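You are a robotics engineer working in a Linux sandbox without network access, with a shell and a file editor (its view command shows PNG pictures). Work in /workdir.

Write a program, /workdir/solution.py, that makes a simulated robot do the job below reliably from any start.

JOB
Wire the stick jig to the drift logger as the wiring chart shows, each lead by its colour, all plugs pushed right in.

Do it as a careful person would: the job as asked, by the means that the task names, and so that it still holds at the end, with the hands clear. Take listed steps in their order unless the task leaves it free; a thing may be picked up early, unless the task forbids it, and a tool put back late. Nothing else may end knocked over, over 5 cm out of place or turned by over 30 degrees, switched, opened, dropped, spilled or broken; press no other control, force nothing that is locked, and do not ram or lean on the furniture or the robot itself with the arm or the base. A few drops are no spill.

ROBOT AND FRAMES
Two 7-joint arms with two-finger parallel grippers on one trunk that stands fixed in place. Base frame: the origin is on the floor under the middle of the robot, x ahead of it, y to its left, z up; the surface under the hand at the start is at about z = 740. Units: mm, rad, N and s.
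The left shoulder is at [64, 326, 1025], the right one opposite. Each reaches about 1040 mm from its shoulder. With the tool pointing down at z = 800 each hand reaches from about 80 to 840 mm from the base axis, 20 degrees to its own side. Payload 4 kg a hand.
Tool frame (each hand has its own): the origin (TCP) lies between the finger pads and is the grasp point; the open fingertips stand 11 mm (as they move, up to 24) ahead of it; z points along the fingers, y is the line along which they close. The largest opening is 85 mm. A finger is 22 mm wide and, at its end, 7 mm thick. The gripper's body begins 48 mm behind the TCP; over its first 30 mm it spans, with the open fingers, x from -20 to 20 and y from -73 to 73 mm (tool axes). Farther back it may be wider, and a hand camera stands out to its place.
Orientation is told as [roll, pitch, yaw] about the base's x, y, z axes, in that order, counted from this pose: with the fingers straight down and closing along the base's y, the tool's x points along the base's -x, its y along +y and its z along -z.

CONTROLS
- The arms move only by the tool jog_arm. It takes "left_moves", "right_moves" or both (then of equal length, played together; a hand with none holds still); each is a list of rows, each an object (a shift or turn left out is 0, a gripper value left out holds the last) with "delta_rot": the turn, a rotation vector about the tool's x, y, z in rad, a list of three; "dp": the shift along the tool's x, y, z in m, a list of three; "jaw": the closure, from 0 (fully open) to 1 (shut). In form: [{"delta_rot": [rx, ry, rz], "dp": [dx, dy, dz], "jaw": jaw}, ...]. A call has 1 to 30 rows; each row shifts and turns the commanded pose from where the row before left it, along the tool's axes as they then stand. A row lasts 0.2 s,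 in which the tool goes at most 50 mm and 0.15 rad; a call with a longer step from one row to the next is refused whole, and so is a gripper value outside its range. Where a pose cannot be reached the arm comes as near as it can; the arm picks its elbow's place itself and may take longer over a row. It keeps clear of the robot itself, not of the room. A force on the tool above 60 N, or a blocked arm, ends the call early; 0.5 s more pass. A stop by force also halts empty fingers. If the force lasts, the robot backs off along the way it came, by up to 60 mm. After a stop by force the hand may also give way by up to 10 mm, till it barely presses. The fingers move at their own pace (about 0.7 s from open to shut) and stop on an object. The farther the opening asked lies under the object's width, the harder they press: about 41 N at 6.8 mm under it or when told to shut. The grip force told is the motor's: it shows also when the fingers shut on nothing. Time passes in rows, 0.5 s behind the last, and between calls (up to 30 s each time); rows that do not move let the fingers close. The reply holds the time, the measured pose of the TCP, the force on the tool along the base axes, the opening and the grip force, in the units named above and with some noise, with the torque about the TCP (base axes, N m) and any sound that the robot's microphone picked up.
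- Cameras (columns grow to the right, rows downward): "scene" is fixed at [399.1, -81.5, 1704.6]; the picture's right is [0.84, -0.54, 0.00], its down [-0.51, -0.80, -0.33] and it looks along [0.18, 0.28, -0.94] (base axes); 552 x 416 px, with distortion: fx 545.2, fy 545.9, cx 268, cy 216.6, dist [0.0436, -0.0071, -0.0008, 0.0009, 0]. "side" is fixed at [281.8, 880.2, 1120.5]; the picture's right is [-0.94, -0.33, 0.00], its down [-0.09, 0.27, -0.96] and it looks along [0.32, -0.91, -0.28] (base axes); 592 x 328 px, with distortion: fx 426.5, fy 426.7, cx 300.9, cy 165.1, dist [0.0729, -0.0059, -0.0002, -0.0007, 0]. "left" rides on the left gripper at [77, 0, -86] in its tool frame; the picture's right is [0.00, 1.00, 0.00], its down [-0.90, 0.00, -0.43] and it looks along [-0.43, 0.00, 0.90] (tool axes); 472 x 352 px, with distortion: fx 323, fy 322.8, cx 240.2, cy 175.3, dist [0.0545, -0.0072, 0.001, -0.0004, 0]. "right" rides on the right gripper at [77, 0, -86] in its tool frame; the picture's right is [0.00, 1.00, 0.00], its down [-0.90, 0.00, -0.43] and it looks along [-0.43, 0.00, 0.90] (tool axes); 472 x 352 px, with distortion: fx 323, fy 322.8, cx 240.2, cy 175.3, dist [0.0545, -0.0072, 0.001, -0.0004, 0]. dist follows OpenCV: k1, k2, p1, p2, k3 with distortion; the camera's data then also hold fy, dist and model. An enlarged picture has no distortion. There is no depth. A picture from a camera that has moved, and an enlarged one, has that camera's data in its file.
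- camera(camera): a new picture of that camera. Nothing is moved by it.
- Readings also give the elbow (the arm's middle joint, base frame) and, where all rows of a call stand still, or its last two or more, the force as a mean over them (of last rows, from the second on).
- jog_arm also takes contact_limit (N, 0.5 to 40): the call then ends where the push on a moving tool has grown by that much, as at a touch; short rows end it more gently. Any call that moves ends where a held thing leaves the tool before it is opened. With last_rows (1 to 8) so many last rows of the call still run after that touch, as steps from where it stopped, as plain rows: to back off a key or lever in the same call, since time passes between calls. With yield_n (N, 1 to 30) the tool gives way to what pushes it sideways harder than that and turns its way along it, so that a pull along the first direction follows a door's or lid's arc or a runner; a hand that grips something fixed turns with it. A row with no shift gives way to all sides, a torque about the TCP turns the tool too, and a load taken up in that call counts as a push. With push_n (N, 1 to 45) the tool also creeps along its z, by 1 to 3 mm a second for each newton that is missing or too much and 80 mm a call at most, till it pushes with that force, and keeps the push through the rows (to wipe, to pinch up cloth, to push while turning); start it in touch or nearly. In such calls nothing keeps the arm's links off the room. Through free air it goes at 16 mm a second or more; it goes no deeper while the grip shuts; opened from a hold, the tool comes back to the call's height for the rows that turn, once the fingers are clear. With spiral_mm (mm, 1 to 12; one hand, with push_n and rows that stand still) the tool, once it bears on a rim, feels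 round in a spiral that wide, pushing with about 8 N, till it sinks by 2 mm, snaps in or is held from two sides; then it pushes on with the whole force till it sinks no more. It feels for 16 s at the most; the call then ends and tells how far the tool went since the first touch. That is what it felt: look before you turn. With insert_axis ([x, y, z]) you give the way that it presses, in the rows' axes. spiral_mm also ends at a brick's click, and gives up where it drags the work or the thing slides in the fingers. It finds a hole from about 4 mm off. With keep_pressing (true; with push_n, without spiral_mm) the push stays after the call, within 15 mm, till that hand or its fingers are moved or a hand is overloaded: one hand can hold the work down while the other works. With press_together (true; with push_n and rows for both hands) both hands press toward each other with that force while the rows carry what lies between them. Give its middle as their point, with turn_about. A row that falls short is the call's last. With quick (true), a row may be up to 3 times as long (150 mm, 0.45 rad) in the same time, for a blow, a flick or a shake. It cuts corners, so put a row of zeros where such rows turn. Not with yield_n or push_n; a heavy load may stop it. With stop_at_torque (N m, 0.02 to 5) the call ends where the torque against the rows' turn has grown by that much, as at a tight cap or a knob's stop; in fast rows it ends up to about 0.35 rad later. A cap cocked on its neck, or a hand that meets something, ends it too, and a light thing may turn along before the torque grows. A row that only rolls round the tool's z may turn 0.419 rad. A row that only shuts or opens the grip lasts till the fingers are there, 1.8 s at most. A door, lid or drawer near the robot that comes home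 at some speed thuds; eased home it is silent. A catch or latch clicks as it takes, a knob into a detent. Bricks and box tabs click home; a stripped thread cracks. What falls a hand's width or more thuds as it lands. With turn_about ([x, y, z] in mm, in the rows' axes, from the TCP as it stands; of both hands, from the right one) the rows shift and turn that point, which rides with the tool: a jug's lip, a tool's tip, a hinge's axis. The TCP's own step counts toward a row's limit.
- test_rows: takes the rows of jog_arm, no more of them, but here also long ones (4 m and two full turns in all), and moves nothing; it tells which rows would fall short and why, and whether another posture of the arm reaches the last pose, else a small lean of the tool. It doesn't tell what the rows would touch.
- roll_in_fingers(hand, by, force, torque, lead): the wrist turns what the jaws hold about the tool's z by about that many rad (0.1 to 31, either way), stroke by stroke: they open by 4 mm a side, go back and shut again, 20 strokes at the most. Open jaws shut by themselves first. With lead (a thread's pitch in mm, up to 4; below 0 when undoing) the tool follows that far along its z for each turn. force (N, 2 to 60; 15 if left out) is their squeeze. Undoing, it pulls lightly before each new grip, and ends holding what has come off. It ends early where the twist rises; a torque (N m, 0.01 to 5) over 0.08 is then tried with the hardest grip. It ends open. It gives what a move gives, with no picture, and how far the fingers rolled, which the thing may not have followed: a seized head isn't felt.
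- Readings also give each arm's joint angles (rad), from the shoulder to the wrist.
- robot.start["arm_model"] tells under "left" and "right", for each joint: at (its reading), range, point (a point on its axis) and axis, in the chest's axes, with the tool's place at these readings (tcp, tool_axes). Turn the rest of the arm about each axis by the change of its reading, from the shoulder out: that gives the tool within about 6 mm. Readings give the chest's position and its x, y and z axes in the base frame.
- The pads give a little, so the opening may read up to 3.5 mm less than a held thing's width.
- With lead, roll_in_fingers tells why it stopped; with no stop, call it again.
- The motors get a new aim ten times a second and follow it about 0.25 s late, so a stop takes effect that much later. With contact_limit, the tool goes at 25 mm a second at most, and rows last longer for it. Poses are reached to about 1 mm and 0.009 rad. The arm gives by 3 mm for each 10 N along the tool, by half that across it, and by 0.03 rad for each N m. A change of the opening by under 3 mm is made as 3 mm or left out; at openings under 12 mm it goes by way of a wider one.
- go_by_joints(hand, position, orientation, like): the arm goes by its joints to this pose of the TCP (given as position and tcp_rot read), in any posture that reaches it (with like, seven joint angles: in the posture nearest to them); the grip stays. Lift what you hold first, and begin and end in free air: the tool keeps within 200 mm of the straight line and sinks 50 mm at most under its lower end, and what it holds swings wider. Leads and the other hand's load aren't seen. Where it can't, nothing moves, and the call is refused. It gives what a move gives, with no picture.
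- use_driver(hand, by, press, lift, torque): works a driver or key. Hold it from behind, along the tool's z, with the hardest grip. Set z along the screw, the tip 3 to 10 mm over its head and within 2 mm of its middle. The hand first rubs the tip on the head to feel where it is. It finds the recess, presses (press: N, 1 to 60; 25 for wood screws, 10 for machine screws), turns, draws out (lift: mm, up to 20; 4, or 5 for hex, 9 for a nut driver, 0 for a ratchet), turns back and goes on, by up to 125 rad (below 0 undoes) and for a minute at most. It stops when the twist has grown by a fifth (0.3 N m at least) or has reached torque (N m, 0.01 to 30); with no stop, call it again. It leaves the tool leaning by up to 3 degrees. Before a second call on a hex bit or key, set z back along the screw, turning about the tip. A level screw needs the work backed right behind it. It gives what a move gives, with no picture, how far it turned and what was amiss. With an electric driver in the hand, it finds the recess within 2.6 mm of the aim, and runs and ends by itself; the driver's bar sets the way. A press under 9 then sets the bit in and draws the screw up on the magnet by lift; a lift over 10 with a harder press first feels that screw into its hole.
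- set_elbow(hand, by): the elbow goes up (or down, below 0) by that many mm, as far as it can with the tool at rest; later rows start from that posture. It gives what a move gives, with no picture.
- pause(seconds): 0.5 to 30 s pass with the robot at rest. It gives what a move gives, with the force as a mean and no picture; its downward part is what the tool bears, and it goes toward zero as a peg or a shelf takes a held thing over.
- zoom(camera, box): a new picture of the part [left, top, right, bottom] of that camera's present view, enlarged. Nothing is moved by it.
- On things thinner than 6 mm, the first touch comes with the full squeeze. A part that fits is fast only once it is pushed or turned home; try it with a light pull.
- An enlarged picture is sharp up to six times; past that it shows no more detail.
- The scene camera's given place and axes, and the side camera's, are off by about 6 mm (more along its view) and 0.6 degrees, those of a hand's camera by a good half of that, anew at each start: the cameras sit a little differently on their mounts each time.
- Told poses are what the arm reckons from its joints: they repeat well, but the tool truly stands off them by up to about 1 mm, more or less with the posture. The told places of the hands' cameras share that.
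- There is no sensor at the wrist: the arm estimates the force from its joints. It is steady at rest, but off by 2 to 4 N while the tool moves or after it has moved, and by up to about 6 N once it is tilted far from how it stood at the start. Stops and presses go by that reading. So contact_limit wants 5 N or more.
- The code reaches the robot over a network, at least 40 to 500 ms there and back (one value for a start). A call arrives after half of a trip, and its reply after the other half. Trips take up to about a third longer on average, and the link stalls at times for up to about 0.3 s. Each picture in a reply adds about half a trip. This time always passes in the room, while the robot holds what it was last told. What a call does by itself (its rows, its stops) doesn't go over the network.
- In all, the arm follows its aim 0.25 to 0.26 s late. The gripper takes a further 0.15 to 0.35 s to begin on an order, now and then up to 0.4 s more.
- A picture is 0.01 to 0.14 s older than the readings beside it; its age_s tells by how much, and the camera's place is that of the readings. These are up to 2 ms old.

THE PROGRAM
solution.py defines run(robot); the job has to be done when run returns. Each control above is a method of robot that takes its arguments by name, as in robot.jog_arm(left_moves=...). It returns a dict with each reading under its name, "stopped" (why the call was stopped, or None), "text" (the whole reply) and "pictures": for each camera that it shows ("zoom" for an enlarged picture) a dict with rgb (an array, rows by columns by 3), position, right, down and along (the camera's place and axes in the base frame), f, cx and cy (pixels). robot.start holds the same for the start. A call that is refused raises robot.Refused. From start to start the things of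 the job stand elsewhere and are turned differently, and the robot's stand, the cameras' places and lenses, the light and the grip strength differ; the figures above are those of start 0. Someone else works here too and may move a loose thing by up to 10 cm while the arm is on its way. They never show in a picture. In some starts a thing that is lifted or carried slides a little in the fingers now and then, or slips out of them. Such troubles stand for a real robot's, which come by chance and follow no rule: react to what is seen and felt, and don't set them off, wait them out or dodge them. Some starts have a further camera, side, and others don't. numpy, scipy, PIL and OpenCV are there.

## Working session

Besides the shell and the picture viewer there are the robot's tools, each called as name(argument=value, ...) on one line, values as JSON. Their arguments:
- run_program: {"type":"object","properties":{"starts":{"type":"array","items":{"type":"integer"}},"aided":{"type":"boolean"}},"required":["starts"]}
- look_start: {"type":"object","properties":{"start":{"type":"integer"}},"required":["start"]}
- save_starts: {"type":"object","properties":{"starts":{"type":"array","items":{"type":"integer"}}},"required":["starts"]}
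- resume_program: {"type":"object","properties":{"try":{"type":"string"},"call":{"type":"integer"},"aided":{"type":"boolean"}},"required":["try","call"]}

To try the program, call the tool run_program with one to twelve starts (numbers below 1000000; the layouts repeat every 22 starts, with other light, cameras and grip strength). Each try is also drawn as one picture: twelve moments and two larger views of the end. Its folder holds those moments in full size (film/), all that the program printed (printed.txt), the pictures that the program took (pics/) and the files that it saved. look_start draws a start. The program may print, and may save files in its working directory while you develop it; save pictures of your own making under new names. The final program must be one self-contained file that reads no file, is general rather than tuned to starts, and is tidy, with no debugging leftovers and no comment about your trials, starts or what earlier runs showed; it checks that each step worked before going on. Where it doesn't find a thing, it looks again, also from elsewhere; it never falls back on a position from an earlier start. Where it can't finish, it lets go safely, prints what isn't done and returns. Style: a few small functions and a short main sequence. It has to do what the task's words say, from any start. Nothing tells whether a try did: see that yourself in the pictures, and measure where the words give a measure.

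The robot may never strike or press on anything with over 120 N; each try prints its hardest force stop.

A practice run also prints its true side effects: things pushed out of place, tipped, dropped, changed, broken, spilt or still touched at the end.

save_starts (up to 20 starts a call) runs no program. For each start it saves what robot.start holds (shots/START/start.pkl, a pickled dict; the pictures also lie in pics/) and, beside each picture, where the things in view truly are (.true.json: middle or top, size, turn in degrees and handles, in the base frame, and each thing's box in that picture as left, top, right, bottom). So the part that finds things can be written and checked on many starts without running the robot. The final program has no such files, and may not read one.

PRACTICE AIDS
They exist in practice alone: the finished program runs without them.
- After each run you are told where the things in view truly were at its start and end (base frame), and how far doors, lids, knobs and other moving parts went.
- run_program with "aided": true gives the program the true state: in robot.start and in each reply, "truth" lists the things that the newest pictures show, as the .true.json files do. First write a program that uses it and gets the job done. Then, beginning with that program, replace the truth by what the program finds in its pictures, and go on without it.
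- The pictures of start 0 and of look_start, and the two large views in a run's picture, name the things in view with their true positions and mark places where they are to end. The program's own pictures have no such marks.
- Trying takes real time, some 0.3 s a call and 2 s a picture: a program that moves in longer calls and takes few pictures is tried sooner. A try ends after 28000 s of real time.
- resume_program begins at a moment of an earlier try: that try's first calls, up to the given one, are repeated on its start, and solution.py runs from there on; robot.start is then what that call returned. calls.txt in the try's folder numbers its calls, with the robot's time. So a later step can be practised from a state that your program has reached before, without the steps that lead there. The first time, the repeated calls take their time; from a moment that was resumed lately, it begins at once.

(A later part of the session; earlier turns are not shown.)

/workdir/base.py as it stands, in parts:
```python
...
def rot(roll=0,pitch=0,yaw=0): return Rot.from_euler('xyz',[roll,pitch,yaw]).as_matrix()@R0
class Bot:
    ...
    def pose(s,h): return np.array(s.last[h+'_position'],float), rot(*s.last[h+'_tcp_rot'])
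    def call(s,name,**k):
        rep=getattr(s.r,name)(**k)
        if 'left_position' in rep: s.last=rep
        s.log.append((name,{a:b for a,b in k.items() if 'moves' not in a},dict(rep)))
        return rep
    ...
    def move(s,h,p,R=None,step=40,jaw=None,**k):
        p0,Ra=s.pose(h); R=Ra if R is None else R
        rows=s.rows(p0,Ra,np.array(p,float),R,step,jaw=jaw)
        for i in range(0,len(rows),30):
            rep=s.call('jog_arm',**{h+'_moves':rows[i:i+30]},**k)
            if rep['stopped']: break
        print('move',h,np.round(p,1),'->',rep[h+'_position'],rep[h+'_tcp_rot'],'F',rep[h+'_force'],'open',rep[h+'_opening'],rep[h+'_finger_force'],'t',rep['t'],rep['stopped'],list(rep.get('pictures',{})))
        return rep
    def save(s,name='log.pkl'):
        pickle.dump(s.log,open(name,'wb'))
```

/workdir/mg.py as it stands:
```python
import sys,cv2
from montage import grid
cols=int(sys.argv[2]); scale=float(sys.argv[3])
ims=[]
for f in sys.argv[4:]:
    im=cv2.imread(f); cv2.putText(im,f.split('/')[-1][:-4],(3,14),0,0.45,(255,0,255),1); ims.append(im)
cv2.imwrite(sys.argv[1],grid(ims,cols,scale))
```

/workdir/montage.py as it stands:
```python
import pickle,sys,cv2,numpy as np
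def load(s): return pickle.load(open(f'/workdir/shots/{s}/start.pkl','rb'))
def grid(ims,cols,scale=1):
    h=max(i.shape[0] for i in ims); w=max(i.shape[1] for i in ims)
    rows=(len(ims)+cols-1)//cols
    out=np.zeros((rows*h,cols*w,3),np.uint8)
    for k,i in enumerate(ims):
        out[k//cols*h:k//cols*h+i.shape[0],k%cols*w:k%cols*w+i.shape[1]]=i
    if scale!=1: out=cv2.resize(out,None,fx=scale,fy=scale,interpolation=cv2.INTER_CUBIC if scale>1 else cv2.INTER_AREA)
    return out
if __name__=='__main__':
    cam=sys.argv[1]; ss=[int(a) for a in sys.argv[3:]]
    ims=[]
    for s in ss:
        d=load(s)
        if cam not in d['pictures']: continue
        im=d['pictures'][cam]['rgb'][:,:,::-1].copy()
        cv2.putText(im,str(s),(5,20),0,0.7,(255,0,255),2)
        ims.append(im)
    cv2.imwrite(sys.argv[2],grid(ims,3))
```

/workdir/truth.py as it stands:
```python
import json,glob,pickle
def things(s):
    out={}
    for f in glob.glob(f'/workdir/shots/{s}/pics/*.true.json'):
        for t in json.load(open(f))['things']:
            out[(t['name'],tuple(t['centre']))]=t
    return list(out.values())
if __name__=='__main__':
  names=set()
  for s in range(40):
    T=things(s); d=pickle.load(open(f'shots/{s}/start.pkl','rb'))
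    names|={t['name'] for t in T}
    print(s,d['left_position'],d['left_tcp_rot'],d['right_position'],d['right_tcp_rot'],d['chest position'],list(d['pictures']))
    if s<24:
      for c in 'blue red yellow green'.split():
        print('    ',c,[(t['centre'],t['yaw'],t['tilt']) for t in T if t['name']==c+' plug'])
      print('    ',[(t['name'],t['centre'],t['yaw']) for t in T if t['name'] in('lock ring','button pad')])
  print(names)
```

View /workdir/tmp/a.png

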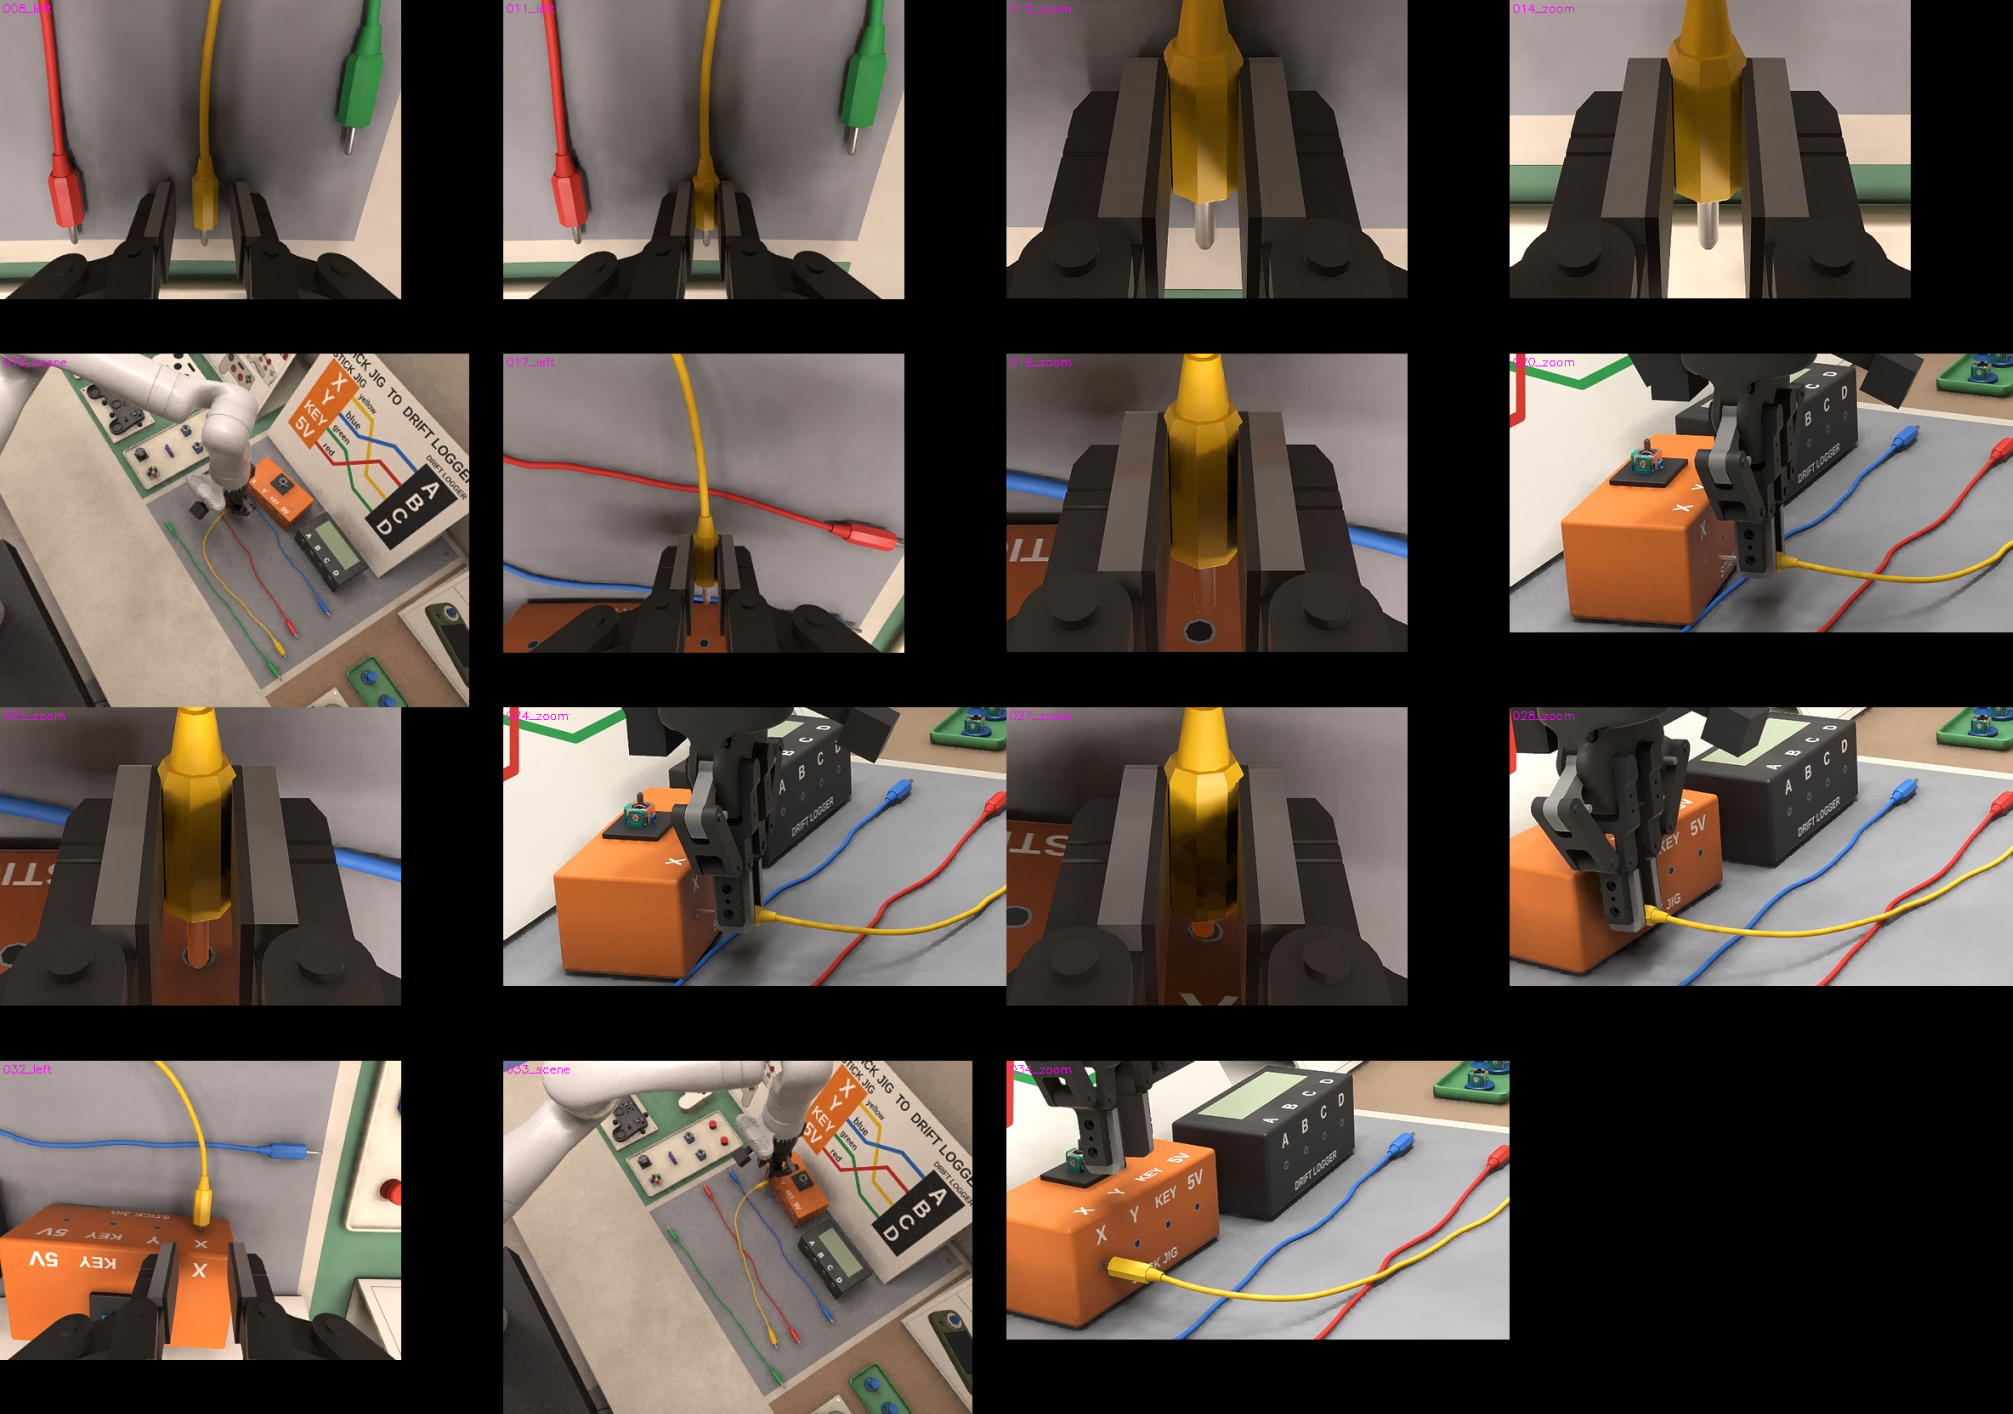

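```bash
cd /workdir; cat > main_explore.py <<'EOF'
def brief(r,h):
    t=[l.replace(h+'_','') for l in r['text'].split('\n') if not l.startswith(('chest','right' if h=='left' else 'left')) and 'elbow' not in l and 'angles' not in l]
    print('   ',' | '.join(t))
def plugs(r,c):
    print('   T',[(t['name'],t['centre'],t['yaw'],t['tilt']) for t in r['truth'] if t['name'] in (c+' plug','stick jig')])
def run(robot):
    b=Bot(robot); h='left'
    yaw=np.radians(10.6); a=np.array([np.cos(yaw),np.sin(yaw),0]); l=np.array([a[1],-a[0],0]); M=np.array([678.8,213.2,775.5])
    az=yaw+np.radians(90-25); dr=np.array([np.cos(az),np.sin(az),0]); t=np.radians(45); up=np.array([0,0,1.])
    z=np.sin(t)*dr-np.cos(t)*up; x=np.cos(t)*dr+np.sin(t)*up; Rh=np.c_[x,np.cross(z,x),z]
    tip=M+a*50+l*42; tip[2]=806
    P=tip-Rh@np.array([-11,0,24])
    b.move('left',[560,340,950],rot(0,0,1.0),jaw=0.7)
    r=b.move('right',[500,-100,1000],rot(0,0,-1.0),jaw=0.8); brief(r,'right')
    r=b.move('right',P+up*60,Rh); brief(r,'right')
    b.move('right',P+up*5,Rh)
    r=b.call('jog_arm',right_moves=[{}]*3,push_n=35,keep_pressing=True,insert_axis=(Rh.T@-up).tolist()); brief(r,'right')
    b.call('camera',camera='right')
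    for col,g,gy,s in (('red',[603,340.5],1.571-0.052,46.5),('yellow',[541,342.5],1.571,-46.5)):
        b.move(h,g+[850],rot(0,0,gy),jaw=0.7)
        b.move(h,g+[765],rot(0,0,gy))
        b.call('jog_arm',left_moves=[{'jaw':1.0}])
        b.move(h,g+[820],rot(0,0,gy))
        R=Rot.from_rotvec(-a*np.radians(30)).as_matrix()@rot(0,0,yaw)
        S=M+l*s-R[:,2]*19.5
        b.move(h,S-a*60+up*20,R)
        b.move(h,S-a*34,R)
        b.call('zoom',camera=h,box=[160,190,320,310])
        b.call('zoom',camera='side',box=[130,110,330,260])
        for i in range(22):
            r=b.call('jog_arm',left_moves=[{'dp':[-0.0012,0,0]},{},{}])
            p,_=b.pose(h)
            print(i,np.round([(p-S)@a,(p-S)@l,(p-S)[2]],1),r['left_mean force'],r['right_mean force'],r['right_position'],[x for x in r['text'].split('\n') if 'sound' in x or 'click' in x or 'stop' in x])
            if np.array(r['left_mean force'])@a<-28: break
        r=b.call('zoom',camera=h,box=[160,190,320,310])
        r=b.call('camera',camera='scene'); plugs(r,col)
        r=b.call('jog_arm',left_moves=[{'dp':[0.005,0,0]},{},{}]); brief(r,h)
        r=b.call('jog_arm',left_moves=[{'jaw':0.74}]); brief(r,h)
        p,R=b.pose(h)
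        b.move(h,p-R[:,2]*60-a*10)
        b.call('camera',camera=h)
        r=b.call('zoom',camera='side',box=[170,170,290,260]); plugs(r,col)
    b.move('right',P+up*60,Rh)
    b.call('camera',camera='scene')
    b.save()
EOF
cat base.py main_explore.py > solution.py
```

```text
(no output)
```

run_program(starts=[0], aided=true)

```text
start 0: the program ran to its end; ended at 100 s after 82 calls; force stops 0; side effects: none; picture: runs/005_start0/film.png
truly, at the start (base frame, mm): yellow lead middle [541.0, 155.0, 742.0]; yellow plug middle [541.0, 345.0, 746.0], turned -180.0 degrees; yellow plug middle [542.0, -34.0, 746.0], turned -180.0 degrees; blue lead middle [670.0, 154.0, 742.0]; blue plug middle [673.0, 343.0, 746.0], turned 179.0 degrees; blue plug middle [666.0, -36.0, 746.0], turned 179.0 degrees; green lead middle [495.0, 105.0, 742.0]; green plug middle [484.0, 294.0, 746.0], turned -176.0 degrees; green plug middle [508.0, -84.0, 746.0], turned -176.0 degrees; red lead middle [593.0, 153.0, 742.0]; red plug middle [603.0, 343.0, 746.0], turned 177.0 degrees; red plug middle [584.0, -36.0, 746.0], turned 177.0 degrees; lock ring middle [542.0, -221.0, 773.0], turned -90.0 degrees; button pad middle [517.0, 427.0, 755.0], turned -90.0 degrees; menu key strip middle [577.0, 454.0, 754.0], turned -90.0 degrees; direction pad middle [517.0, 481.0, 754.0], turned -90.0 degrees
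truly, at the end (base frame, mm): yellow lead middle [547.0, 136.0, 749.0]; yellow plug middle [659.0, 259.0, 773.0], turned 100.0 degrees; yellow plug middle [534.0, -43.0, 746.0], turned -168.0 degrees; blue lead middle [670.0, 154.0, 742.0]; blue plug middle [674.0, 343.0, 746.0], turned 179.0 degrees; blue plug middle [667.0, -36.0, 746.0], turned 179.0 degrees; green lead middle [495.0, 105.0, 742.0]; green plug middle [484.0, 294.0, 746.0], turned -176.0 degrees; green plug middle [508.0, -84.0, 746.0], turned -176.0 degrees; red lead middle [563.0, 68.0, 750.0]; red plug middle [674.0, 168.0, 773.0], turned 98.0 degrees; red plug middle [591.0, -96.0, 746.0], turned -152.0 degrees; stick jig middle [720.0, 223.0, 785.0], turned -81.0 degrees; drift logger middle [738.0, 52.0, 773.0], turned -90.0 degrees; plug-in stick module middle [639.0, 427.0, 756.0], turned -90.0 degrees; wiring chart middle [895.0, 167.0, 873.0], turned -89.0 degrees
, 22.23] [740.0, 173.2, 829.6] []
7 [-24.7   0.2   1. ] [1.7, 1.97, -1.42] [-1.49, -2.16, 22.28] [740.0, 173.2, 829.6] []
8 [-23.7   0.    0.4] [0.64, 1.6, -1.37] [-1.42, -2.11, 22.19] [740.0, 173.3, 829.6] []
9 [-23.7   0.    0.5] [-1.63, 1.66, -1.5] [-1.17, -1.98, 22.1] [740.1, 173.3, 829.6] []
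10 [-23.6   0.1   0.5] [-4.23, 1.71, -1.25] [-1.2, -1.97, 22.11] [740.0, 173.3, 829.6] []
11 [-22.8   0.8  -0.5] [-4.72, 0.94, -2.55] [-1.0, -2.04, 22.32] [740.1, 173.3, 829.6] []
12 [-22.    1.1  -0.9] [-5.64, 1.17, -2.59] [-1.01, -2.18, 22.38] [740.1, 173.4, 829.6] []
13 [-20.9   1.   -1.4] [-6.24, 0.4, -4.56] [-0.87, -2.06, 22.3] [740.1, 173.4, 829.6] []
14 [-19.4   1.   -1.4] [-5.31, 0.19, -4.36] [-1.01, -2.14, 22.39] [740.1, 173.4, 829.6] []
15 [-18.5   0.9  -1.5] [-6.23, 0.95, -3.97] [-1.02, -2.11, 22.3] [740.1, 173.4, 829.6] []
16 [-16.3   0.7  -1.6] [-4.92, 0.51, -6.04] [-1.11, -2.11, 22.35] [740.1, 173.4, 829.6] []
17 [-15.7   0.9  -1.4] [-5.76, 0.74, -5.91] [-1.03, -2.06, 22.29] [740.1, 173.4, 829.6] []
18 [-15.3   1.   -1.4] [-7.02, 1.36, -5.28] [-0.94, -2.06, 22.28] [740.1, 173.5, 829.6] []
19 [-14.9   0.9  -1.6] [-8.01, 0.49, -5.15] [-0.87, -1.98, 22.24] [740.1, 173.5, 829.6] []
20 [-14.3   0.7  -1.5] [-9.87, 1.29, -4.12] [-0.79, -1.92, 22.21] [740.1, 173.5, 829.6] []
21 [-11.3  -0.9  -1.8] [-7.69, 2.64, -4.29] [-0.47, -1.35, 21.84] [740.5, 173.7, 829.6] []
   T [('yellow plug', [661.0, 260.0, 774.0], 101.0, 89), ('yellow plug', [535.0, -43.0, 746.0], -168.0, 90), ('stick jig', [721.0, 223.0, 785.0], -81.0, 0)]
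    t: 93.9 | position: [655.6, 266.6, 790.8] | tcp_rot: [-0.518, 0.009, 0.183] | force: [1.3, 4.4, -9.9] | mean force: [1.4, 3.85, -8.34] | moment: [-0.37, 0.51, -0.03] | opening: 12.0 | finger_force: 41.0 | left joints allow a turn about the tool's z of: [0.698, -6.283]
    t: 96.7 | position: [656.0, 266.5, 790.4] | tcp_rot: [-0.522, 0.003, 0.185] | force: [1.4, 1.5, -0.3] | mean force: [1.13, 1.83, -1.54] | moment: [-0.22, 0.25, -0.18] | opening: 22.4 | finger_force: 0.1 | left joints allow a turn about the tool's z of: [0.698, -6.283]
move left [640.8 294.1 842.4] -> [640.0, 293.1, 845.1] [-0.522, 0.002, 0.185] F [1.2, 1.5, -1.1] open 22.4 0.0 t 97.9 None []
   T [('yellow plug', [659.0, 259.0, 773.0], 100.0, 92), ('yellow plug', [534.0, -43.0, 746.0], -168.0, 90), ('stick jig', [720.0, 223.0, 785.0], -80.0, 0)]
move right [733.4 172.2 890.7] -> [727.4, 171.8, 861.6] [-0.029, 0.755, -1.841] F [-0.6, 0.2, -0.9] open 16.4 0.1 t 99.4 None []
```

```bash
cd /workdir; R=$(ls -d runs/* | tail -1); cut -c1-480 $R/printed.txt; python3 mg.py tmp/a.png 4 0.85 $(ls $R/pics/*.png | grep -v 000_)
```

```text
move left [560 340 950] -> [560.0, 339.7, 949.9] [0.002, 0.002, 0.998] F [0.6, 0.5, 0.1] open 25.6 0.1 t 2.2 None []
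move right [ 500 -100 1000] -> [499.7, -100.2, 999.9] [0.0, -0.002, -1.0] F [1.2, 2.2, -0.6] open 17.2 0.1 t 4.7 None []
    t: 4.7 | position: [499.7, -100.2, 999.9] | tcp_rot: [0.0, -0.002, -1.0] | force: [1.2, 2.2, -0.6] | moment: [-0.36, 0.22, -0.04] | opening: 17.2 | finger_force: 0.1 | right joints allow a turn about the tool's z of: [5.585, -2.269]
move right [733.4 172.2 890.7] -> [733.6, 171.8, 890.7] [0.0, 0.783, -1.819] F [0.3, 2.0, 1.5] open 17.2 0.0 t 7.3 None []
    t: 7.3 | position: [733.6, 171.8, 890.7] | tcp_rot: [0.0, 0.783, -1.819] | force: [0.3, 2.0, 1.5] | moment: [-0.38, -0.23, 0.02] | opening: 17.2 | finger_force: 0.0 | right joints allow a turn about the tool's z of: [4.363, -1.92]
move right [733.4 172.2 835.7] -> [733.1, 173.3, 835.2] [-0.009, 0.789, -1.831] F [-0.8, -0.3, 1.1] open 17.2 0.0 t 8.3 None []
    t: 9.6 | position: [734.2, 173.4, 830.2] | tcp_rot: [-0.004, 0.799, -1.827] | force: [-2.8, -3.2, 12.3] | mean force: [-1.77, -2.15, 7.0] | still pressing with: 35 | moment: [0.0, 0.02, 0.46] | opening: 17.6 | finger_force: 1.8 | right joints allow a turn about the tool's z of: [4.538, -2.269]
move left [603.  340.5 850. ] -> [603.7, 340.6, 850.1] [0.002, 0.0, 1.522] F [0.9, 0.5, -0.3] open 25.6 0.1 t 13.5 None []
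move left [603.  340.5 765. ] -> [602.9, 340.4, 764.9] [0.004, 0.0, 1.522] F [0.0, 1.4, -0.9] open 25.6 0.1 t 14.8 None []
move left [603.  340.5 820. ] -> [602.7, 340.7, 820.9] [0.0, 0.0, 1.514] F [1.6, -0.1, -0.8] open 11.6 40.6 t 17.2 None []
move left [626.6 166.  812.4] -> [626.5, 165.3, 811.7] [-0.529, -0.004, 0.188] F [1.1, 0.7, -0.4] open 11.6 41.2 t 20.1 None []
move left [652.1 170.8 792.4] -> [652.1, 172.2, 791.0] [-0.529, 0.002, 0.182] F [-1.8, 2.6, -1.7] open 11.6 40.7 t 20.9 None []
0 [-33.1  -1.2  -1.1] [-3.22, 2.81, -2.9] [-4.24, -3.87, 25.2] [737.0, 174.7, 830.1] []
1 [-32.2  -0.9  -1.2] [-5.47, 3.33, -2.48] [-3.07, -3.36, 24.83] [737.1, 174.7, 830.1] []
2 [-32.1  -1.   -1.1] [-6.04, 3.01, -3.05] [-2.7, -3.18, 24.72] [737.2, 174.8, 830.1] []
3 [-31.2  -1.   -1.2] [-8.01, 2.97, -2.42] [-1.57, -2.6, 24.55] [737.5, 174.4, 830.0] []
4 [-30.6  -1.1  -1.2] [-8.36, 2.89, -3.46] [-0.73, -2.19, 24.39] [737.8, 174.4, 830.0] []
5 [-29.7  -0.6  -1.3] [-9.14, 3.4, -2.89] [0.55, -0.68, 24.13] [738.3, 174.5, 829.9] []
6 [-28.8  -0.5  -1.1] [-11.09, 2.98, -3.2] [1.79, -0.07, 23.92] [738.7, 174.5, 829.9] []
7 [-28.1  -0.2  -1.2] [-12.33, 3.05, -3.47] [2.97, 0.46, 23.61] [739.0, 174.5, 829.8] []
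8 [-27.9  -0.2  -1.3] [-12.62, 3.19, -3.51] [3.57, 0.73, 23.65] [739.2, 174.4, 829.8] []
9 [-26.7  -0.4  -1.5] [-14.48, 4.1, -3.48] [5.0, 0.63, 23.81] [739.7, 174.0, 829.8] []
10 [-26.   -0.4  -1.5] [-15.21, 4.4, -3.76] [5.77, 1.0, 23.54] [739.9, 174.0, 829.8] []
11 [-25.4   0.2  -1.6] [-15.89, 4.87, -3.5] [6.64, 1.32, 23.27] [740.2, 173.9, 829.8] []
12 [-24.8  -0.3  -1.8] [-16.06, 4.55, -3.2] [7.76, 2.22, 23.44] [740.5, 173.8, 829.8] []
13 [-23.3  -0.3  -2.1] [-16.95, 5.17, -2.92] [7.96, 1.99, 22.45] [740.9, 173.6, 829.8] []
14 [-22.8  -0.   -2.2] [-17.88, 5.77, -2.47] [8.73, 2.31, 22.15] [741.0, 173.6, 829.8] []
15 [-22.5  -0.1  -2.5] [-19.49, 5.6, -2.41] [8.96, 2.28, 22.1] [741.1, 173.6, 829.7] []
16 [-22.1   0.1  -2.6] [-21.03, 5.82, -3.14] [9.83, 0.69, 21.75] [741.5, 173.4, 829.7] []
17 [-20.4   0.   -3.3] [-19.03, 4.59, -3.9] [9.7, 3.29, 21.01] [742.5, 172.8, 829.7] []
18 [-20.   -0.   -3.3] [-20.61, 5.21, -4.46] [10.7, 4.06, 20.83] [742.7, 172.8, 829.7] []
19 [-19.5   0.1  -3. ] [-22.2, 5.42, -3.6] [11.3, 4.31, 20.66] [742.9, 172.7, 829.7] []
20 [-19.3   0.1  -2.9] [-23.83, 5.08, -3.71] [12.0, 4.68, 20.51] [743.0, 172.7, 829.7] []
21 [-15.6   0.2  -3.2] [-20.2, 5.47, -4.22] [11.38, 0.79, 21.47] [743.4, 171.4, 829.8] []
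   T [('red plug', [674.0, 166.0, 774.0], 99.0, 91), ('red plug', [589.0, -91.0, 746.0], -161.0, 90), ('stick jig', [719.0, 222.0, 785.0], -79.0, 0)]
    t: 50.2 | position: [669.9, 173.9, 789.3] | tcp_rot: [-0.546, -0.014, 0.171] | force: [-9.7, 4.1, -6.9] | mean force: [-9.75, 4.08, -6.98] | moment: [-1.16, -0.85, -0.43] | opening: 11.6 | finger_force: 41.0 | left joints allow a turn about the tool's z of: [0.873, -6.283]
    t: 51.4 | position: [671.2, 178.6, 788.6] | tcp_rot: [-0.53, -0.007, 0.178] | force: [-8.6, 6.5, -5.1] | mean force: [-9.04, 5.44, -5.72] | moment: [-0.64, -0.55, -0.04] | opening: 22.0 | finger_force: 0.1 | left joints allow a turn about the tool's z of: [0.873, -6.283]
move left [655.6 206.5 840.4] -> [658.4, 203.3, 844.6] [-0.52, 0.002, 0.183] F [0.7, 0.2, -1.4] open 22.4 0.2 t 52.4 None []
   T [('red plug', [674.0, 166.0, 774.0], 99.0, 91), ('red plug', [589.0, -91.0, 746.0], -161.0, 90), ('stick jig', [719.0, 222.0, 785.0], -79.0, 0)]
move left [541.  342.5 850. ] -> [541.4, 342.4, 850.2] [0.0, 0.0, 1.574] F [1.1, -0.7, -0.8] open 25.6 0.1 t 56.0 None []
move left [541.  342.5 765. ] -> [540.7, 341.6, 764.4] [0.002, 0.0, 1.571] F [1.2, 0.6, -0.3] open 25.6 0.2 t 57.2 None []
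move left [541.  342.5 820. ] -> [541.8, 342.4, 820.3] [-0.002, 0.0, 1.572] F [0.8, 0.2, -1.7] open 12.0 40.5 t 60.1 None []
move left [609.5 257.5 812.4] -> [608.2, 257.2, 811.5] [-0.524, 0.0, 0.183] F [0.2, 0.3, -1.4] open 12.0 41.0 t 63.1 None []
move left [635.  262.2 792.4] -> [634.7, 261.7, 794.2] [-0.522, 0.002, 0.182] F [0.9, 1.0, -1.8] open 12.0 40.5 t 64.7 None []
0 [-33.2   0.3   1.3] [0.31, 1.48, -1.1] [-1.39, -2.21, 22.18] [740.0, 173.2, 829.6] []
1 [-32.3   0.3   0.7] [0.23, 1.18, -0.9] [-1.4, -2.24, 22.23] [740.0, 173.2, 829.6] []
2 [-31.4   0.4   1.1] [0.06, 1.01, -0.98] [-1.43, -2.19, 22.2] [740.0, 173.2, 829.6] []
3 [-29.8   0.3   0.5] [0.94, 0.66, -1.22] [-1.43, -2.18, 22.21] [740.0, 173.2, 829.6] []
4 [-28.7   0.2   1.2] [1.53, 1.45, -1.63] [-1.44, -2.16, 22.19] [740.0, 173.2, 829.6] []
5 [-27.4   0.9   0.9] [1.99, 2.27, -2.22] [-1.46, -2.16, 22.23] [740.0, 173.2, 829.6] []
6 [-26.1   0.9   1.5] [2.21, 1.34, -1.92] [-1.46, -2.15, 22.23] [740.0, 173.2, 829.6] []
7 [-24.7   0.2   1. ] [1.7, 1.97, -1.42] [-1.49, -2.16, 22.28] [740.0, 173.2, 829.6] []
8 [-23.7   0.    0.4] [0.64, 1.6, -1.37] [-1.42, -2.11, 22.19] [740.0, 173.3, 829.6] []
9 [-23.7   0.    0.5] [-1.63, 1.66, -1.5] [-1.17, -1.98, 22.1] [740.1, 173.3, 829.6] []
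10 [-23.6   0.1   0.5] [-4.23, 1.71, -1.25] [-1.2, -1.97, 22.11] [740.0, 173.3, 829.6] []
11 [-22.8   0.8  -0.5] [-4.72, 0.94, -2.55] [-1.0, -2.04, 22.32] [740.1, 173.3, 829.6] []
12 [-22.    1.1  -0.9] [-5.64, 1.17, -2.59] [-1.01, -2.18, 22.38] [740.1, 173.4, 829.6] []
13 [-20.9   1.   -1.4] [-6.24, 0.4, -4.56] [-0.87, -2.06, 22.3] [740.1, 173.4, 829.6] []
14 [-19.4   1.   -1.4] [-5.31, 0.19, -4.36] [-1.01, -2.14, 22.39] [740.1, 173.4, 829.6] []
15 [-18.5   0.9  -1.5] [-6.23, 0.95, -3.97] [-1.02, -2.11, 22.3] [740.1, 173.4, 829.6] []
16 [-16.3   0.7  -1.6] [-4.92, 0.51, -6.04] [-1.11, -2.11, 22.35] [740.1, 173.4, 829.6] []
17 [-15.7   0.9  -1.4] [-5.76, 0.74, -5.91] [-1.03, -2.06, 22.29] [740.1, 173.4, 829.6] []
18 [-15.3   1.   -1.4] [-7.02, 1.36, -5.28] [-0.94, -2.06, 22.28] [740.1, 173.5, 829.6] []
19 [-14.9   0.9  -1.6] [-8.01, 0.49, -5.15] [-0.87, -1.98, 22.24] [740.1, 173.5, 829.6] []
20 [-14.3   0.7  -1.5] [-9.87, 1.29, -4.12] [-0.79, -1.92, 22.21] [740.1, 173.5, 829.6] []
21 [-11.3  -0.9  -1.8] [-7.69, 2.64, -4.29] [-0.47, -1.35, 21.84] [740.5, 173.7, 829.6] []
   T [('yellow plug', [661.0, 260.0, 774.0], 101.0, 89), ('yellow plug', [535.0, -43.0, 746.0], -168.0, 90), ('stick jig', [721.0, 223.0, 785.0], -81.0, 0)]
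    t: 93.9 | position: [655.6, 266.6, 790.8] | tcp_rot: [-0.518, 0.009, 0.183] | force: [1.3, 4.4, -9.9] | mean force: [1.4, 3.85, -8.34] | moment: [-0.37, 0.51, -0.03] | opening: 12.0 | finger_force: 41.0 | left joints allow a turn about the tool's z of: [0.698, -6.283]
    t: 96.7 | position: [656.0, 266.5, 790.4] | tcp_rot: [-0.522, 0.003, 0.185] | force: [1.4, 1.5, -0.3] | mean force: [1.13, 1.83, -1.54] | moment: [-0.22, 0.25, -0.18] | opening: 22.4 | finger_force: 0.1 | left joints allow a turn about the tool's z of: [0.698, -6.283]
move left [640.8 294.1 842.4] -> [640.0, 293.1, 845.1] [-0.522, 0.002, 0.185] F [1.2, 1.5, -1.1] open 22.4 0.0 t 97.9 None []
   T [('yellow plug', [659.0, 259.0, 773.0], 100.0, 92), ('yellow plug', [534.0, -43.0, 746.0], -168.0, 90), ('stick jig', [720.0, 223.0, 785.0], -80.0, 0)]
move right [733.4 172.2 890.7] -> [727.4, 171.8, 861.6] [-0.029, 0.755, -1.841] F [-0.6, 0.2, -0.9] open 16.4 0.1 t 99.4 None []
```

View /workdir/tmp/a.png

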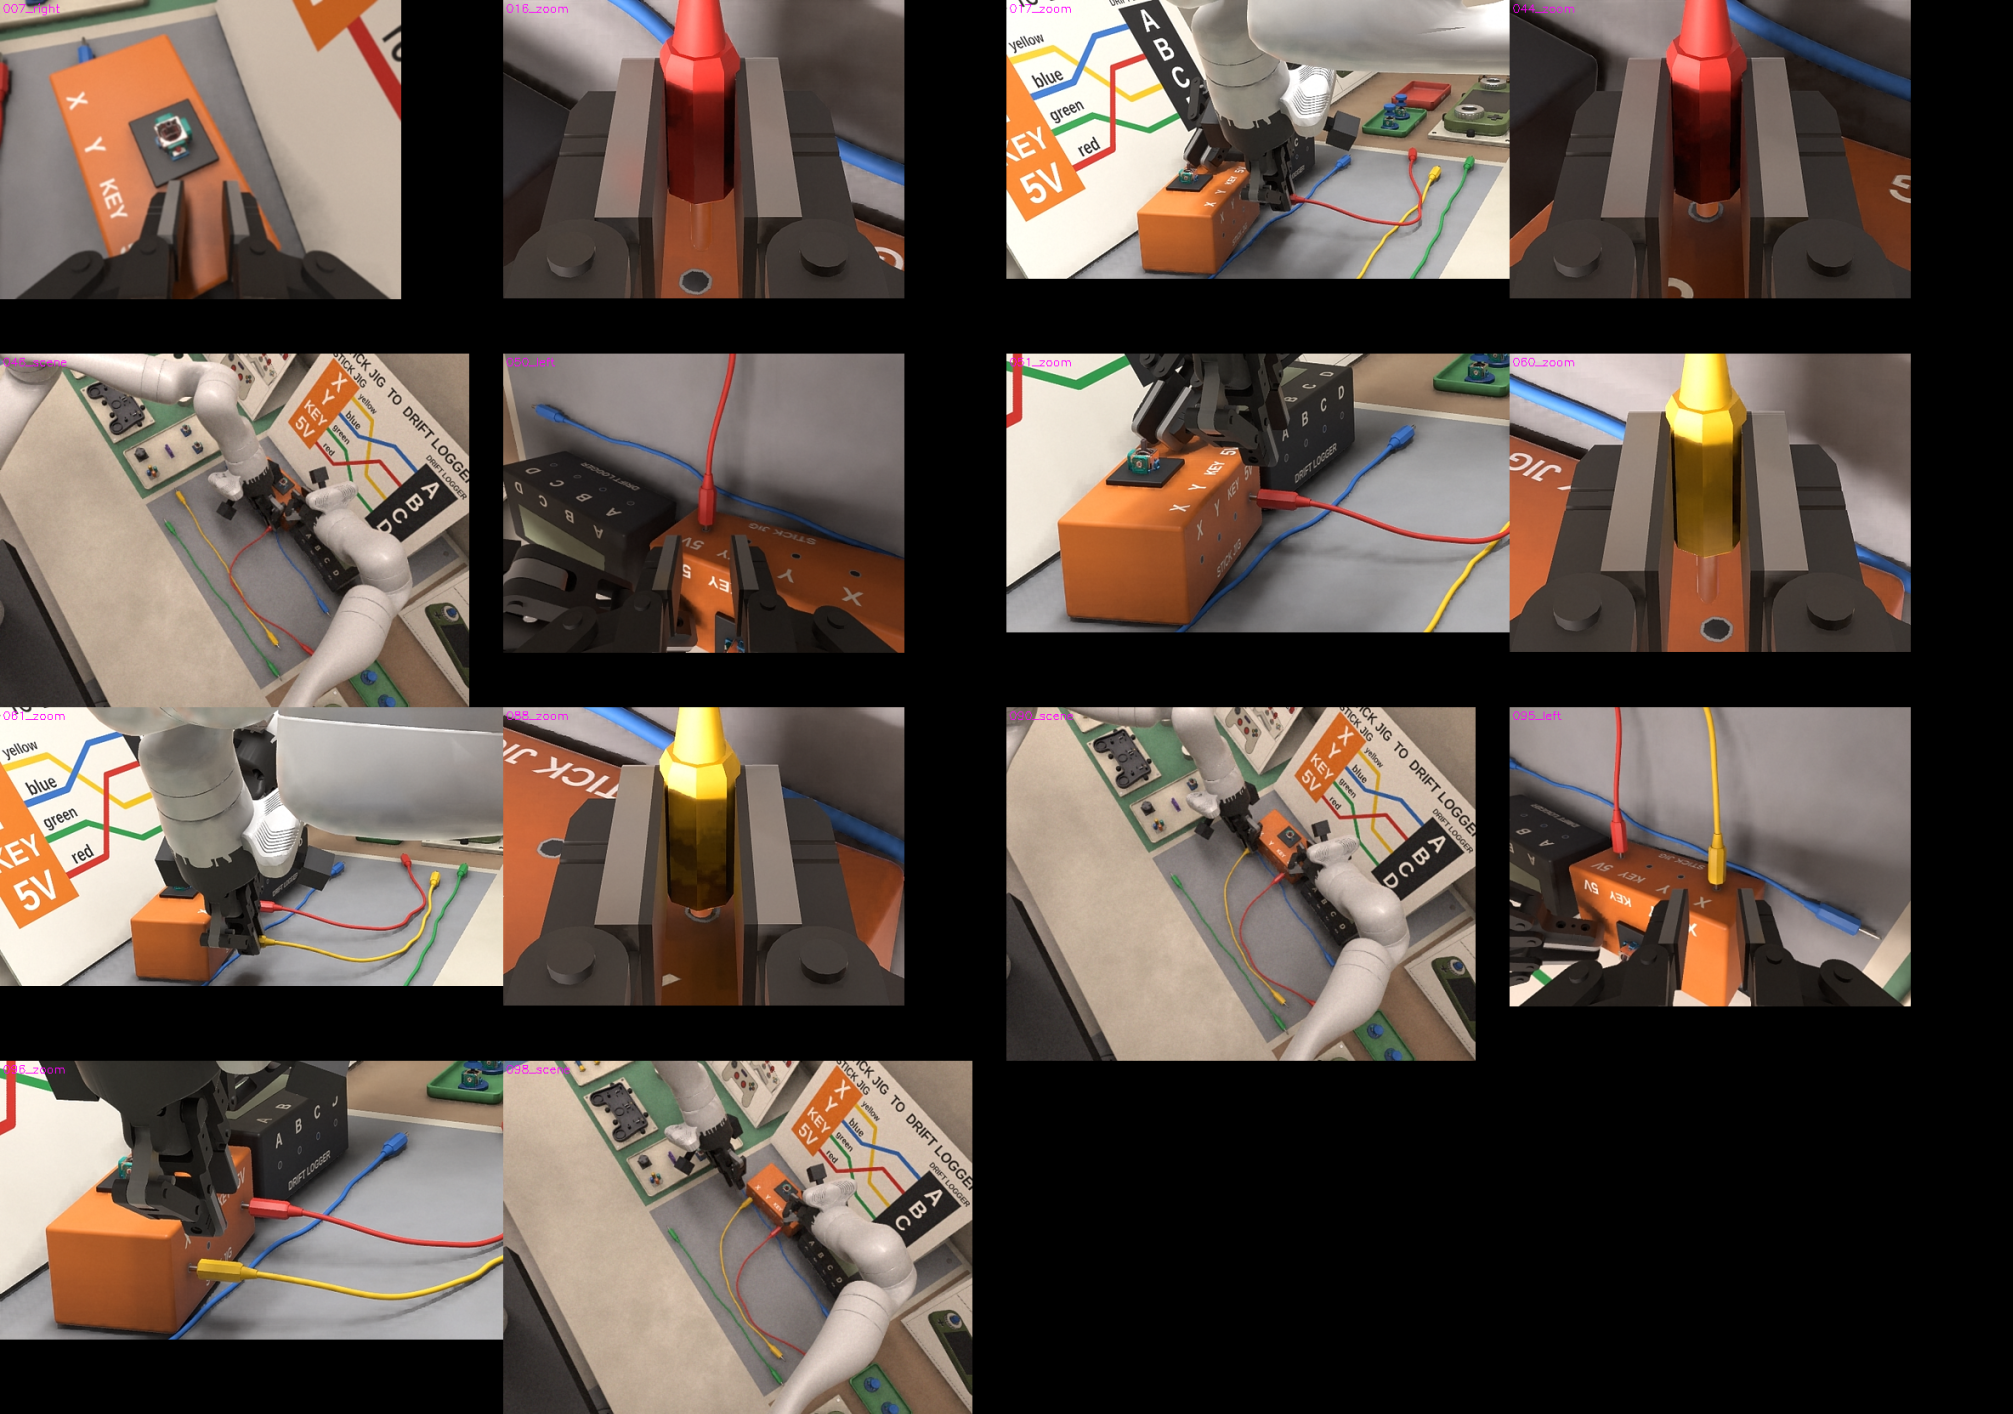

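```bash
cd /workdir
cat > main_explore.py <<'EOF'
def brief(r,h):
    t=[l.replace(h+'_','') for l in r['text'].split('\n') if not l.startswith(('chest','right' if h=='left' else 'left')) and 'elbow' not in l and 'angles' not in l and 'allow' not in l]
    print('   ',' | '.join(t))
def plugs(r,c):
    print('   T',[(t['name'],t['centre'],t['yaw'],t['tilt']) for t in r['truth'] if t['name'] in (c+' plug','stick jig')])
def run(robot):
    b=Bot(robot); h='left'; up=np.array([0,0,1.])
    b.move('left',[500,340,880],rot(0,0,0),jaw=0.86)
    b.move('right',[500,-100,1000],rot(0,0,-1.571))
    t=np.radians(115); dr=np.array([0,1.,0]); z=np.sin(t)*dr-np.cos(t)*up; x=np.cos(t)*dr+np.sin(t)*up
    b.move('right',[500,-100,1000],np.c_[x,np.cross(z,x),z])
    b.call('camera',camera='right'); b.call('zoom',camera='right',box=[122,87,358,263])
    b.move('left',[500,340,880],rot(0,0,1.571))
    b.call('zoom',camera='right',box=[122,87,358,263])
    b.move('right',[500,-100,1000],rot(0,0,-1.0),jaw=1)
    yaw=np.radians(10.6); a=np.array([np.cos(yaw),np.sin(yaw),0]); l=np.array([a[1],-a[0],0]); M=np.array([678.8,213.2,775.0])
    az=yaw+np.radians(90-35); dr=np.array([np.cos(az),np.sin(az),0]); t=np.radians(50)
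    z=np.sin(t)*dr-np.cos(t)*up; x=np.cos(t)*dr+np.sin(t)*up; Rh=np.c_[x,np.cross(z,x),z]
    tip=M+a*50+l*35; tip[2]=806
    P=tip-Rh@np.array([-11,0,24])
    b.move('right',P+up*60,Rh,jaw=0.8)
    b.move('right',P+up*3,Rh)
    for i in range(8):
        r=b.call('jog_arm',right_moves=[{'dp':(Rh.T@-up*0.003).tolist()},{},{},{}]); brief(r,'right')
        if r['right_force'][2]>42: break
    for col,g,gy,s in (('red',[603,340.5],1.571-0.052,-15.5),):
        b.move(h,g+[850],rot(0,0,gy),jaw=0.7)
        b.move(h,g+[765],rot(0,0,gy))
        b.call('jog_arm',left_moves=[{'jaw':1.0}])
        b.move(h,g+[820],rot(0,0,gy))
        R=Rot.from_rotvec(-a*np.radians(30)).as_matrix()@rot(0,0,yaw)
        S=M+l*s-R[:,2]*19.5
        b.move(h,S-a*60+up*20,R)
        b.move(h,S-a*30,R)
        b.call('zoom',camera=h,box=[160,190,320,310])
        for i in range(28):
            r=b.call('jog_arm',left_moves=[{'dp':[-0.0012,0,0]},{},{}])
            p,_=b.pose(h)
            print(i,np.round([(p-S)@a,(p-S)@l,(p-S)[2]],1),r['left_mean force'],r['right_mean force'],r['right_position'],[x for x in r['text'].split('\n') if 'sound' in x or 'click' in x or 'stop' in x])
            if np.array(r['left_mean force'])@a<-32: break
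        r=b.call('zoom',camera=h,box=[160,190,320,310])
        r=b.call('camera',camera='scene'); plugs(r,col)
        r=b.call('jog_arm',left_moves=[{'dp':[0.005,0,0]},{},{}]); brief(r,h)
        r=b.call('jog_arm',left_moves=[{'jaw':0.74}]); brief(r,h)
        p,R=b.pose(h)
        b.move(h,p-R[:,2]*60-a*10)
        b.move(h,p+[-50,100,200])
        r=b.call('zoom',camera='side',box=[170,170,290,260]); plugs(r,col)
    b.move('right',P+up*60,Rh)
    b.save()
EOF
cat base.py main_explore.py > solution.py
```

```text
(no output)
```

run_program(starts=[0], aided=true)

```text
start 0: the program ran to its end; ended at 87 s after 61 calls; force stops 0; side effects: none; picture: runs/006_start0/film.png
truly, at the start (base frame, mm): yellow lead middle [541.0, 155.0, 742.0]; yellow plug middle [541.0, 345.0, 746.0], turned -180.0 degrees; yellow plug middle [542.0, -34.0, 746.0], turned -180.0 degrees; blue lead middle [670.0, 154.0, 742.0]; blue plug middle [673.0, 343.0, 746.0], turned 179.0 degrees; blue plug middle [666.0, -36.0, 746.0], turned 179.0 degrees; green lead middle [495.0, 105.0, 742.0]; green plug middle [484.0, 294.0, 746.0], turned -176.0 degrees; green plug middle [508.0, -84.0, 746.0], turned -176.0 degrees; red lead middle [593.0, 153.0, 742.0]; red plug middle [603.0, 343.0, 746.0], turned 177.0 degrees; red plug middle [584.0, -36.0, 746.0], turned 177.0 degrees; lock ring middle [542.0, -221.0, 773.0], turned -90.0 degrees; button pad middle [517.0, 427.0, 755.0], turned -90.0 degrees; menu key strip middle [577.0, 454.0, 754.0], turned -90.0 degrees; direction pad middle [517.0, 481.0, 754.0], turned -90.0 degrees
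truly, at the end (base frame, mm): yellow lead middle [540.0, 155.0, 742.0]; yellow plug middle [541.0, 345.0, 746.0], turned -180.0 degrees; yellow plug middle [541.0, -34.0, 746.0], turned -180.0 degrees; blue lead middle [670.0, 154.0, 742.0]; blue plug middle [674.0, 343.0, 746.0], turned 179.0 degrees; blue plug middle [667.0, -36.0, 746.0], turned 179.0 degrees; green lead middle [495.0, 105.0, 742.0]; green plug middle [484.0, 294.0, 746.0], turned -176.0 degrees; green plug middle [508.0, -84.0, 746.0], turned -176.0 degrees; red lead middle [574.0, 109.0, 751.0]; red plug middle [672.0, 234.0, 774.0], turned 97.0 degrees; red plug middle [586.0, -69.0, 746.0], turned -162.0 degrees; stick jig middle [726.0, 224.0, 785.0], turned -84.0 degrees; drift logger middle [738.0, 52.0, 773.0], turned -90.0 degrees; wiring chart middle [895.0, 167.0, 873.0], turned -89.0 degrees; plug-in stick module middle [639.0, 427.0, 756.0], turned -90.0 degrees
9, 1.02, -5.06] [-6.3, -5.55, 18.61] [731.4, 177.5, 829.1] []
13 [-15.   -0.1  -0.2] [-6.22, 1.33, -4.48] [-6.03, -5.42, 18.53] [731.5, 177.5, 829.1] []
14 [-14.    0.   -0.1] [-7.76, 1.43, -4.27] [-5.89, -5.32, 18.45] [731.5, 177.5, 829.1] []
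15 [-13.7   0.   -0.1] [-8.59, 1.47, -3.87] [-5.78, -5.26, 18.43] [731.5, 177.5, 829.1] []
16 [-13.2  -0.   -0.2] [-10.46, 2.76, -3.59] [-5.65, -5.18, 18.38] [731.6, 177.5, 829.1] []
17 [-13.1   0.   -0.1] [-12.11, 1.99, -3.28] [-5.38, -4.99, 18.29] [731.6, 177.5, 829.1] []
18 [-11.8  -0.6  -0.1] [-12.29, 2.01, -3.7] [-4.56, -4.44, 18.85] [731.9, 177.9, 829.1] []
19 [-11.1  -1.   -0.1] [-12.07, 3.32, -3.67] [-4.11, -3.49, 18.96] [732.2, 178.0, 829.1] []
20 [-9.5 -1.7 -0.1] [-13.59, 4.39, -3.46] [-2.01, -2.23, 17.41] [732.4, 178.4, 829.0] []
21 [-8.5 -2.4 -0.3] [-14.37, 4.78, -3.33] [-1.38, -1.21, 17.37] [732.4, 178.8, 829.2] []
22 [-8.4 -2.4 -0.3] [-17.39, 5.96, -2.14] [-1.14, -1.09, 17.22] [732.4, 178.8, 829.2] []
23 [-5.5 -2.8 -0.3] [-15.54, 5.43, -2.94] [-1.69, -1.84, 18.65] [732.8, 179.2, 829.1] []
24 [-5.5 -2.7 -0.2] [-17.2, 5.91, -2.57] [-1.68, -1.7, 18.31] [732.8, 179.1, 829.1] []
25 [-5.1 -3.  -0.2] [-19.54, 6.38, -1.79] [-1.33, -1.46, 18.2] [733.2, 179.2, 829.0] []
26 [-3.  -3.5 -0.5] [-16.53, 5.88, -2.14] [0.82, 0.24, 16.82] [733.5, 179.5, 829.0] []
27 [-3.  -3.5 -0.5] [-18.94, 6.32, -1.23] [1.41, 0.54, 16.36] [733.6, 179.5, 829.0] []
   T [('red plug', [673.0, 233.0, 774.0], 100.0, 89), ('red plug', [586.0, -69.0, 746.0], -162.0, 90), ('stick jig', [725.0, 224.0, 785.0], -83.0, 0)]
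    t: 80.6 | position: [670.5, 240.8, 791.3] | tcp_rot: [-0.516, 0.012, 0.168] | force: [-9.8, 5.9, -3.1] | mean force: [-9.83, 5.97, -3.21] | moment: [-0.06, 0.41, -0.46] | opening: 11.6 | finger_force: 40.7
    t: 81.8 | position: [671.9, 237.0, 794.0] | tcp_rot: [-0.522, 0.007, 0.171] | force: [-5.6, 1.6, -1.9] | mean force: [-6.94, 3.1, -2.51] | moment: [-0.32, 0.18, -0.22] | opening: 22.8 | finger_force: 1.0
move left [657.3 264.7 846. ] -> [658.2, 265.7, 844.2] [-0.524, 0.0, 0.179] F [1.6, 0.4, -1.5] open 22.4 0.2 t 83.6 None []
move left [621.9 337.  994. ] -> [622.9, 336.2, 994.0] [-0.524, 0.0, 0.179] F [0.9, 1.0, -1.7] open 22.4 0.1 t 86.0 None []
   T [('red plug', [672.0, 234.0, 774.0], 97.0, 90), ('red plug', [586.0, -69.0, 746.0], -162.0, 90), ('stick jig', [726.0, 224.0, 785.0], -84.0, 0)]
move right [729.7 177.7 889.9] -> [727.1, 177.0, 870.6] [-0.01, 0.847, -2.007] F [0.7, 2.0, 0.7] open 16.8 0.0 t 87.4 None []
```

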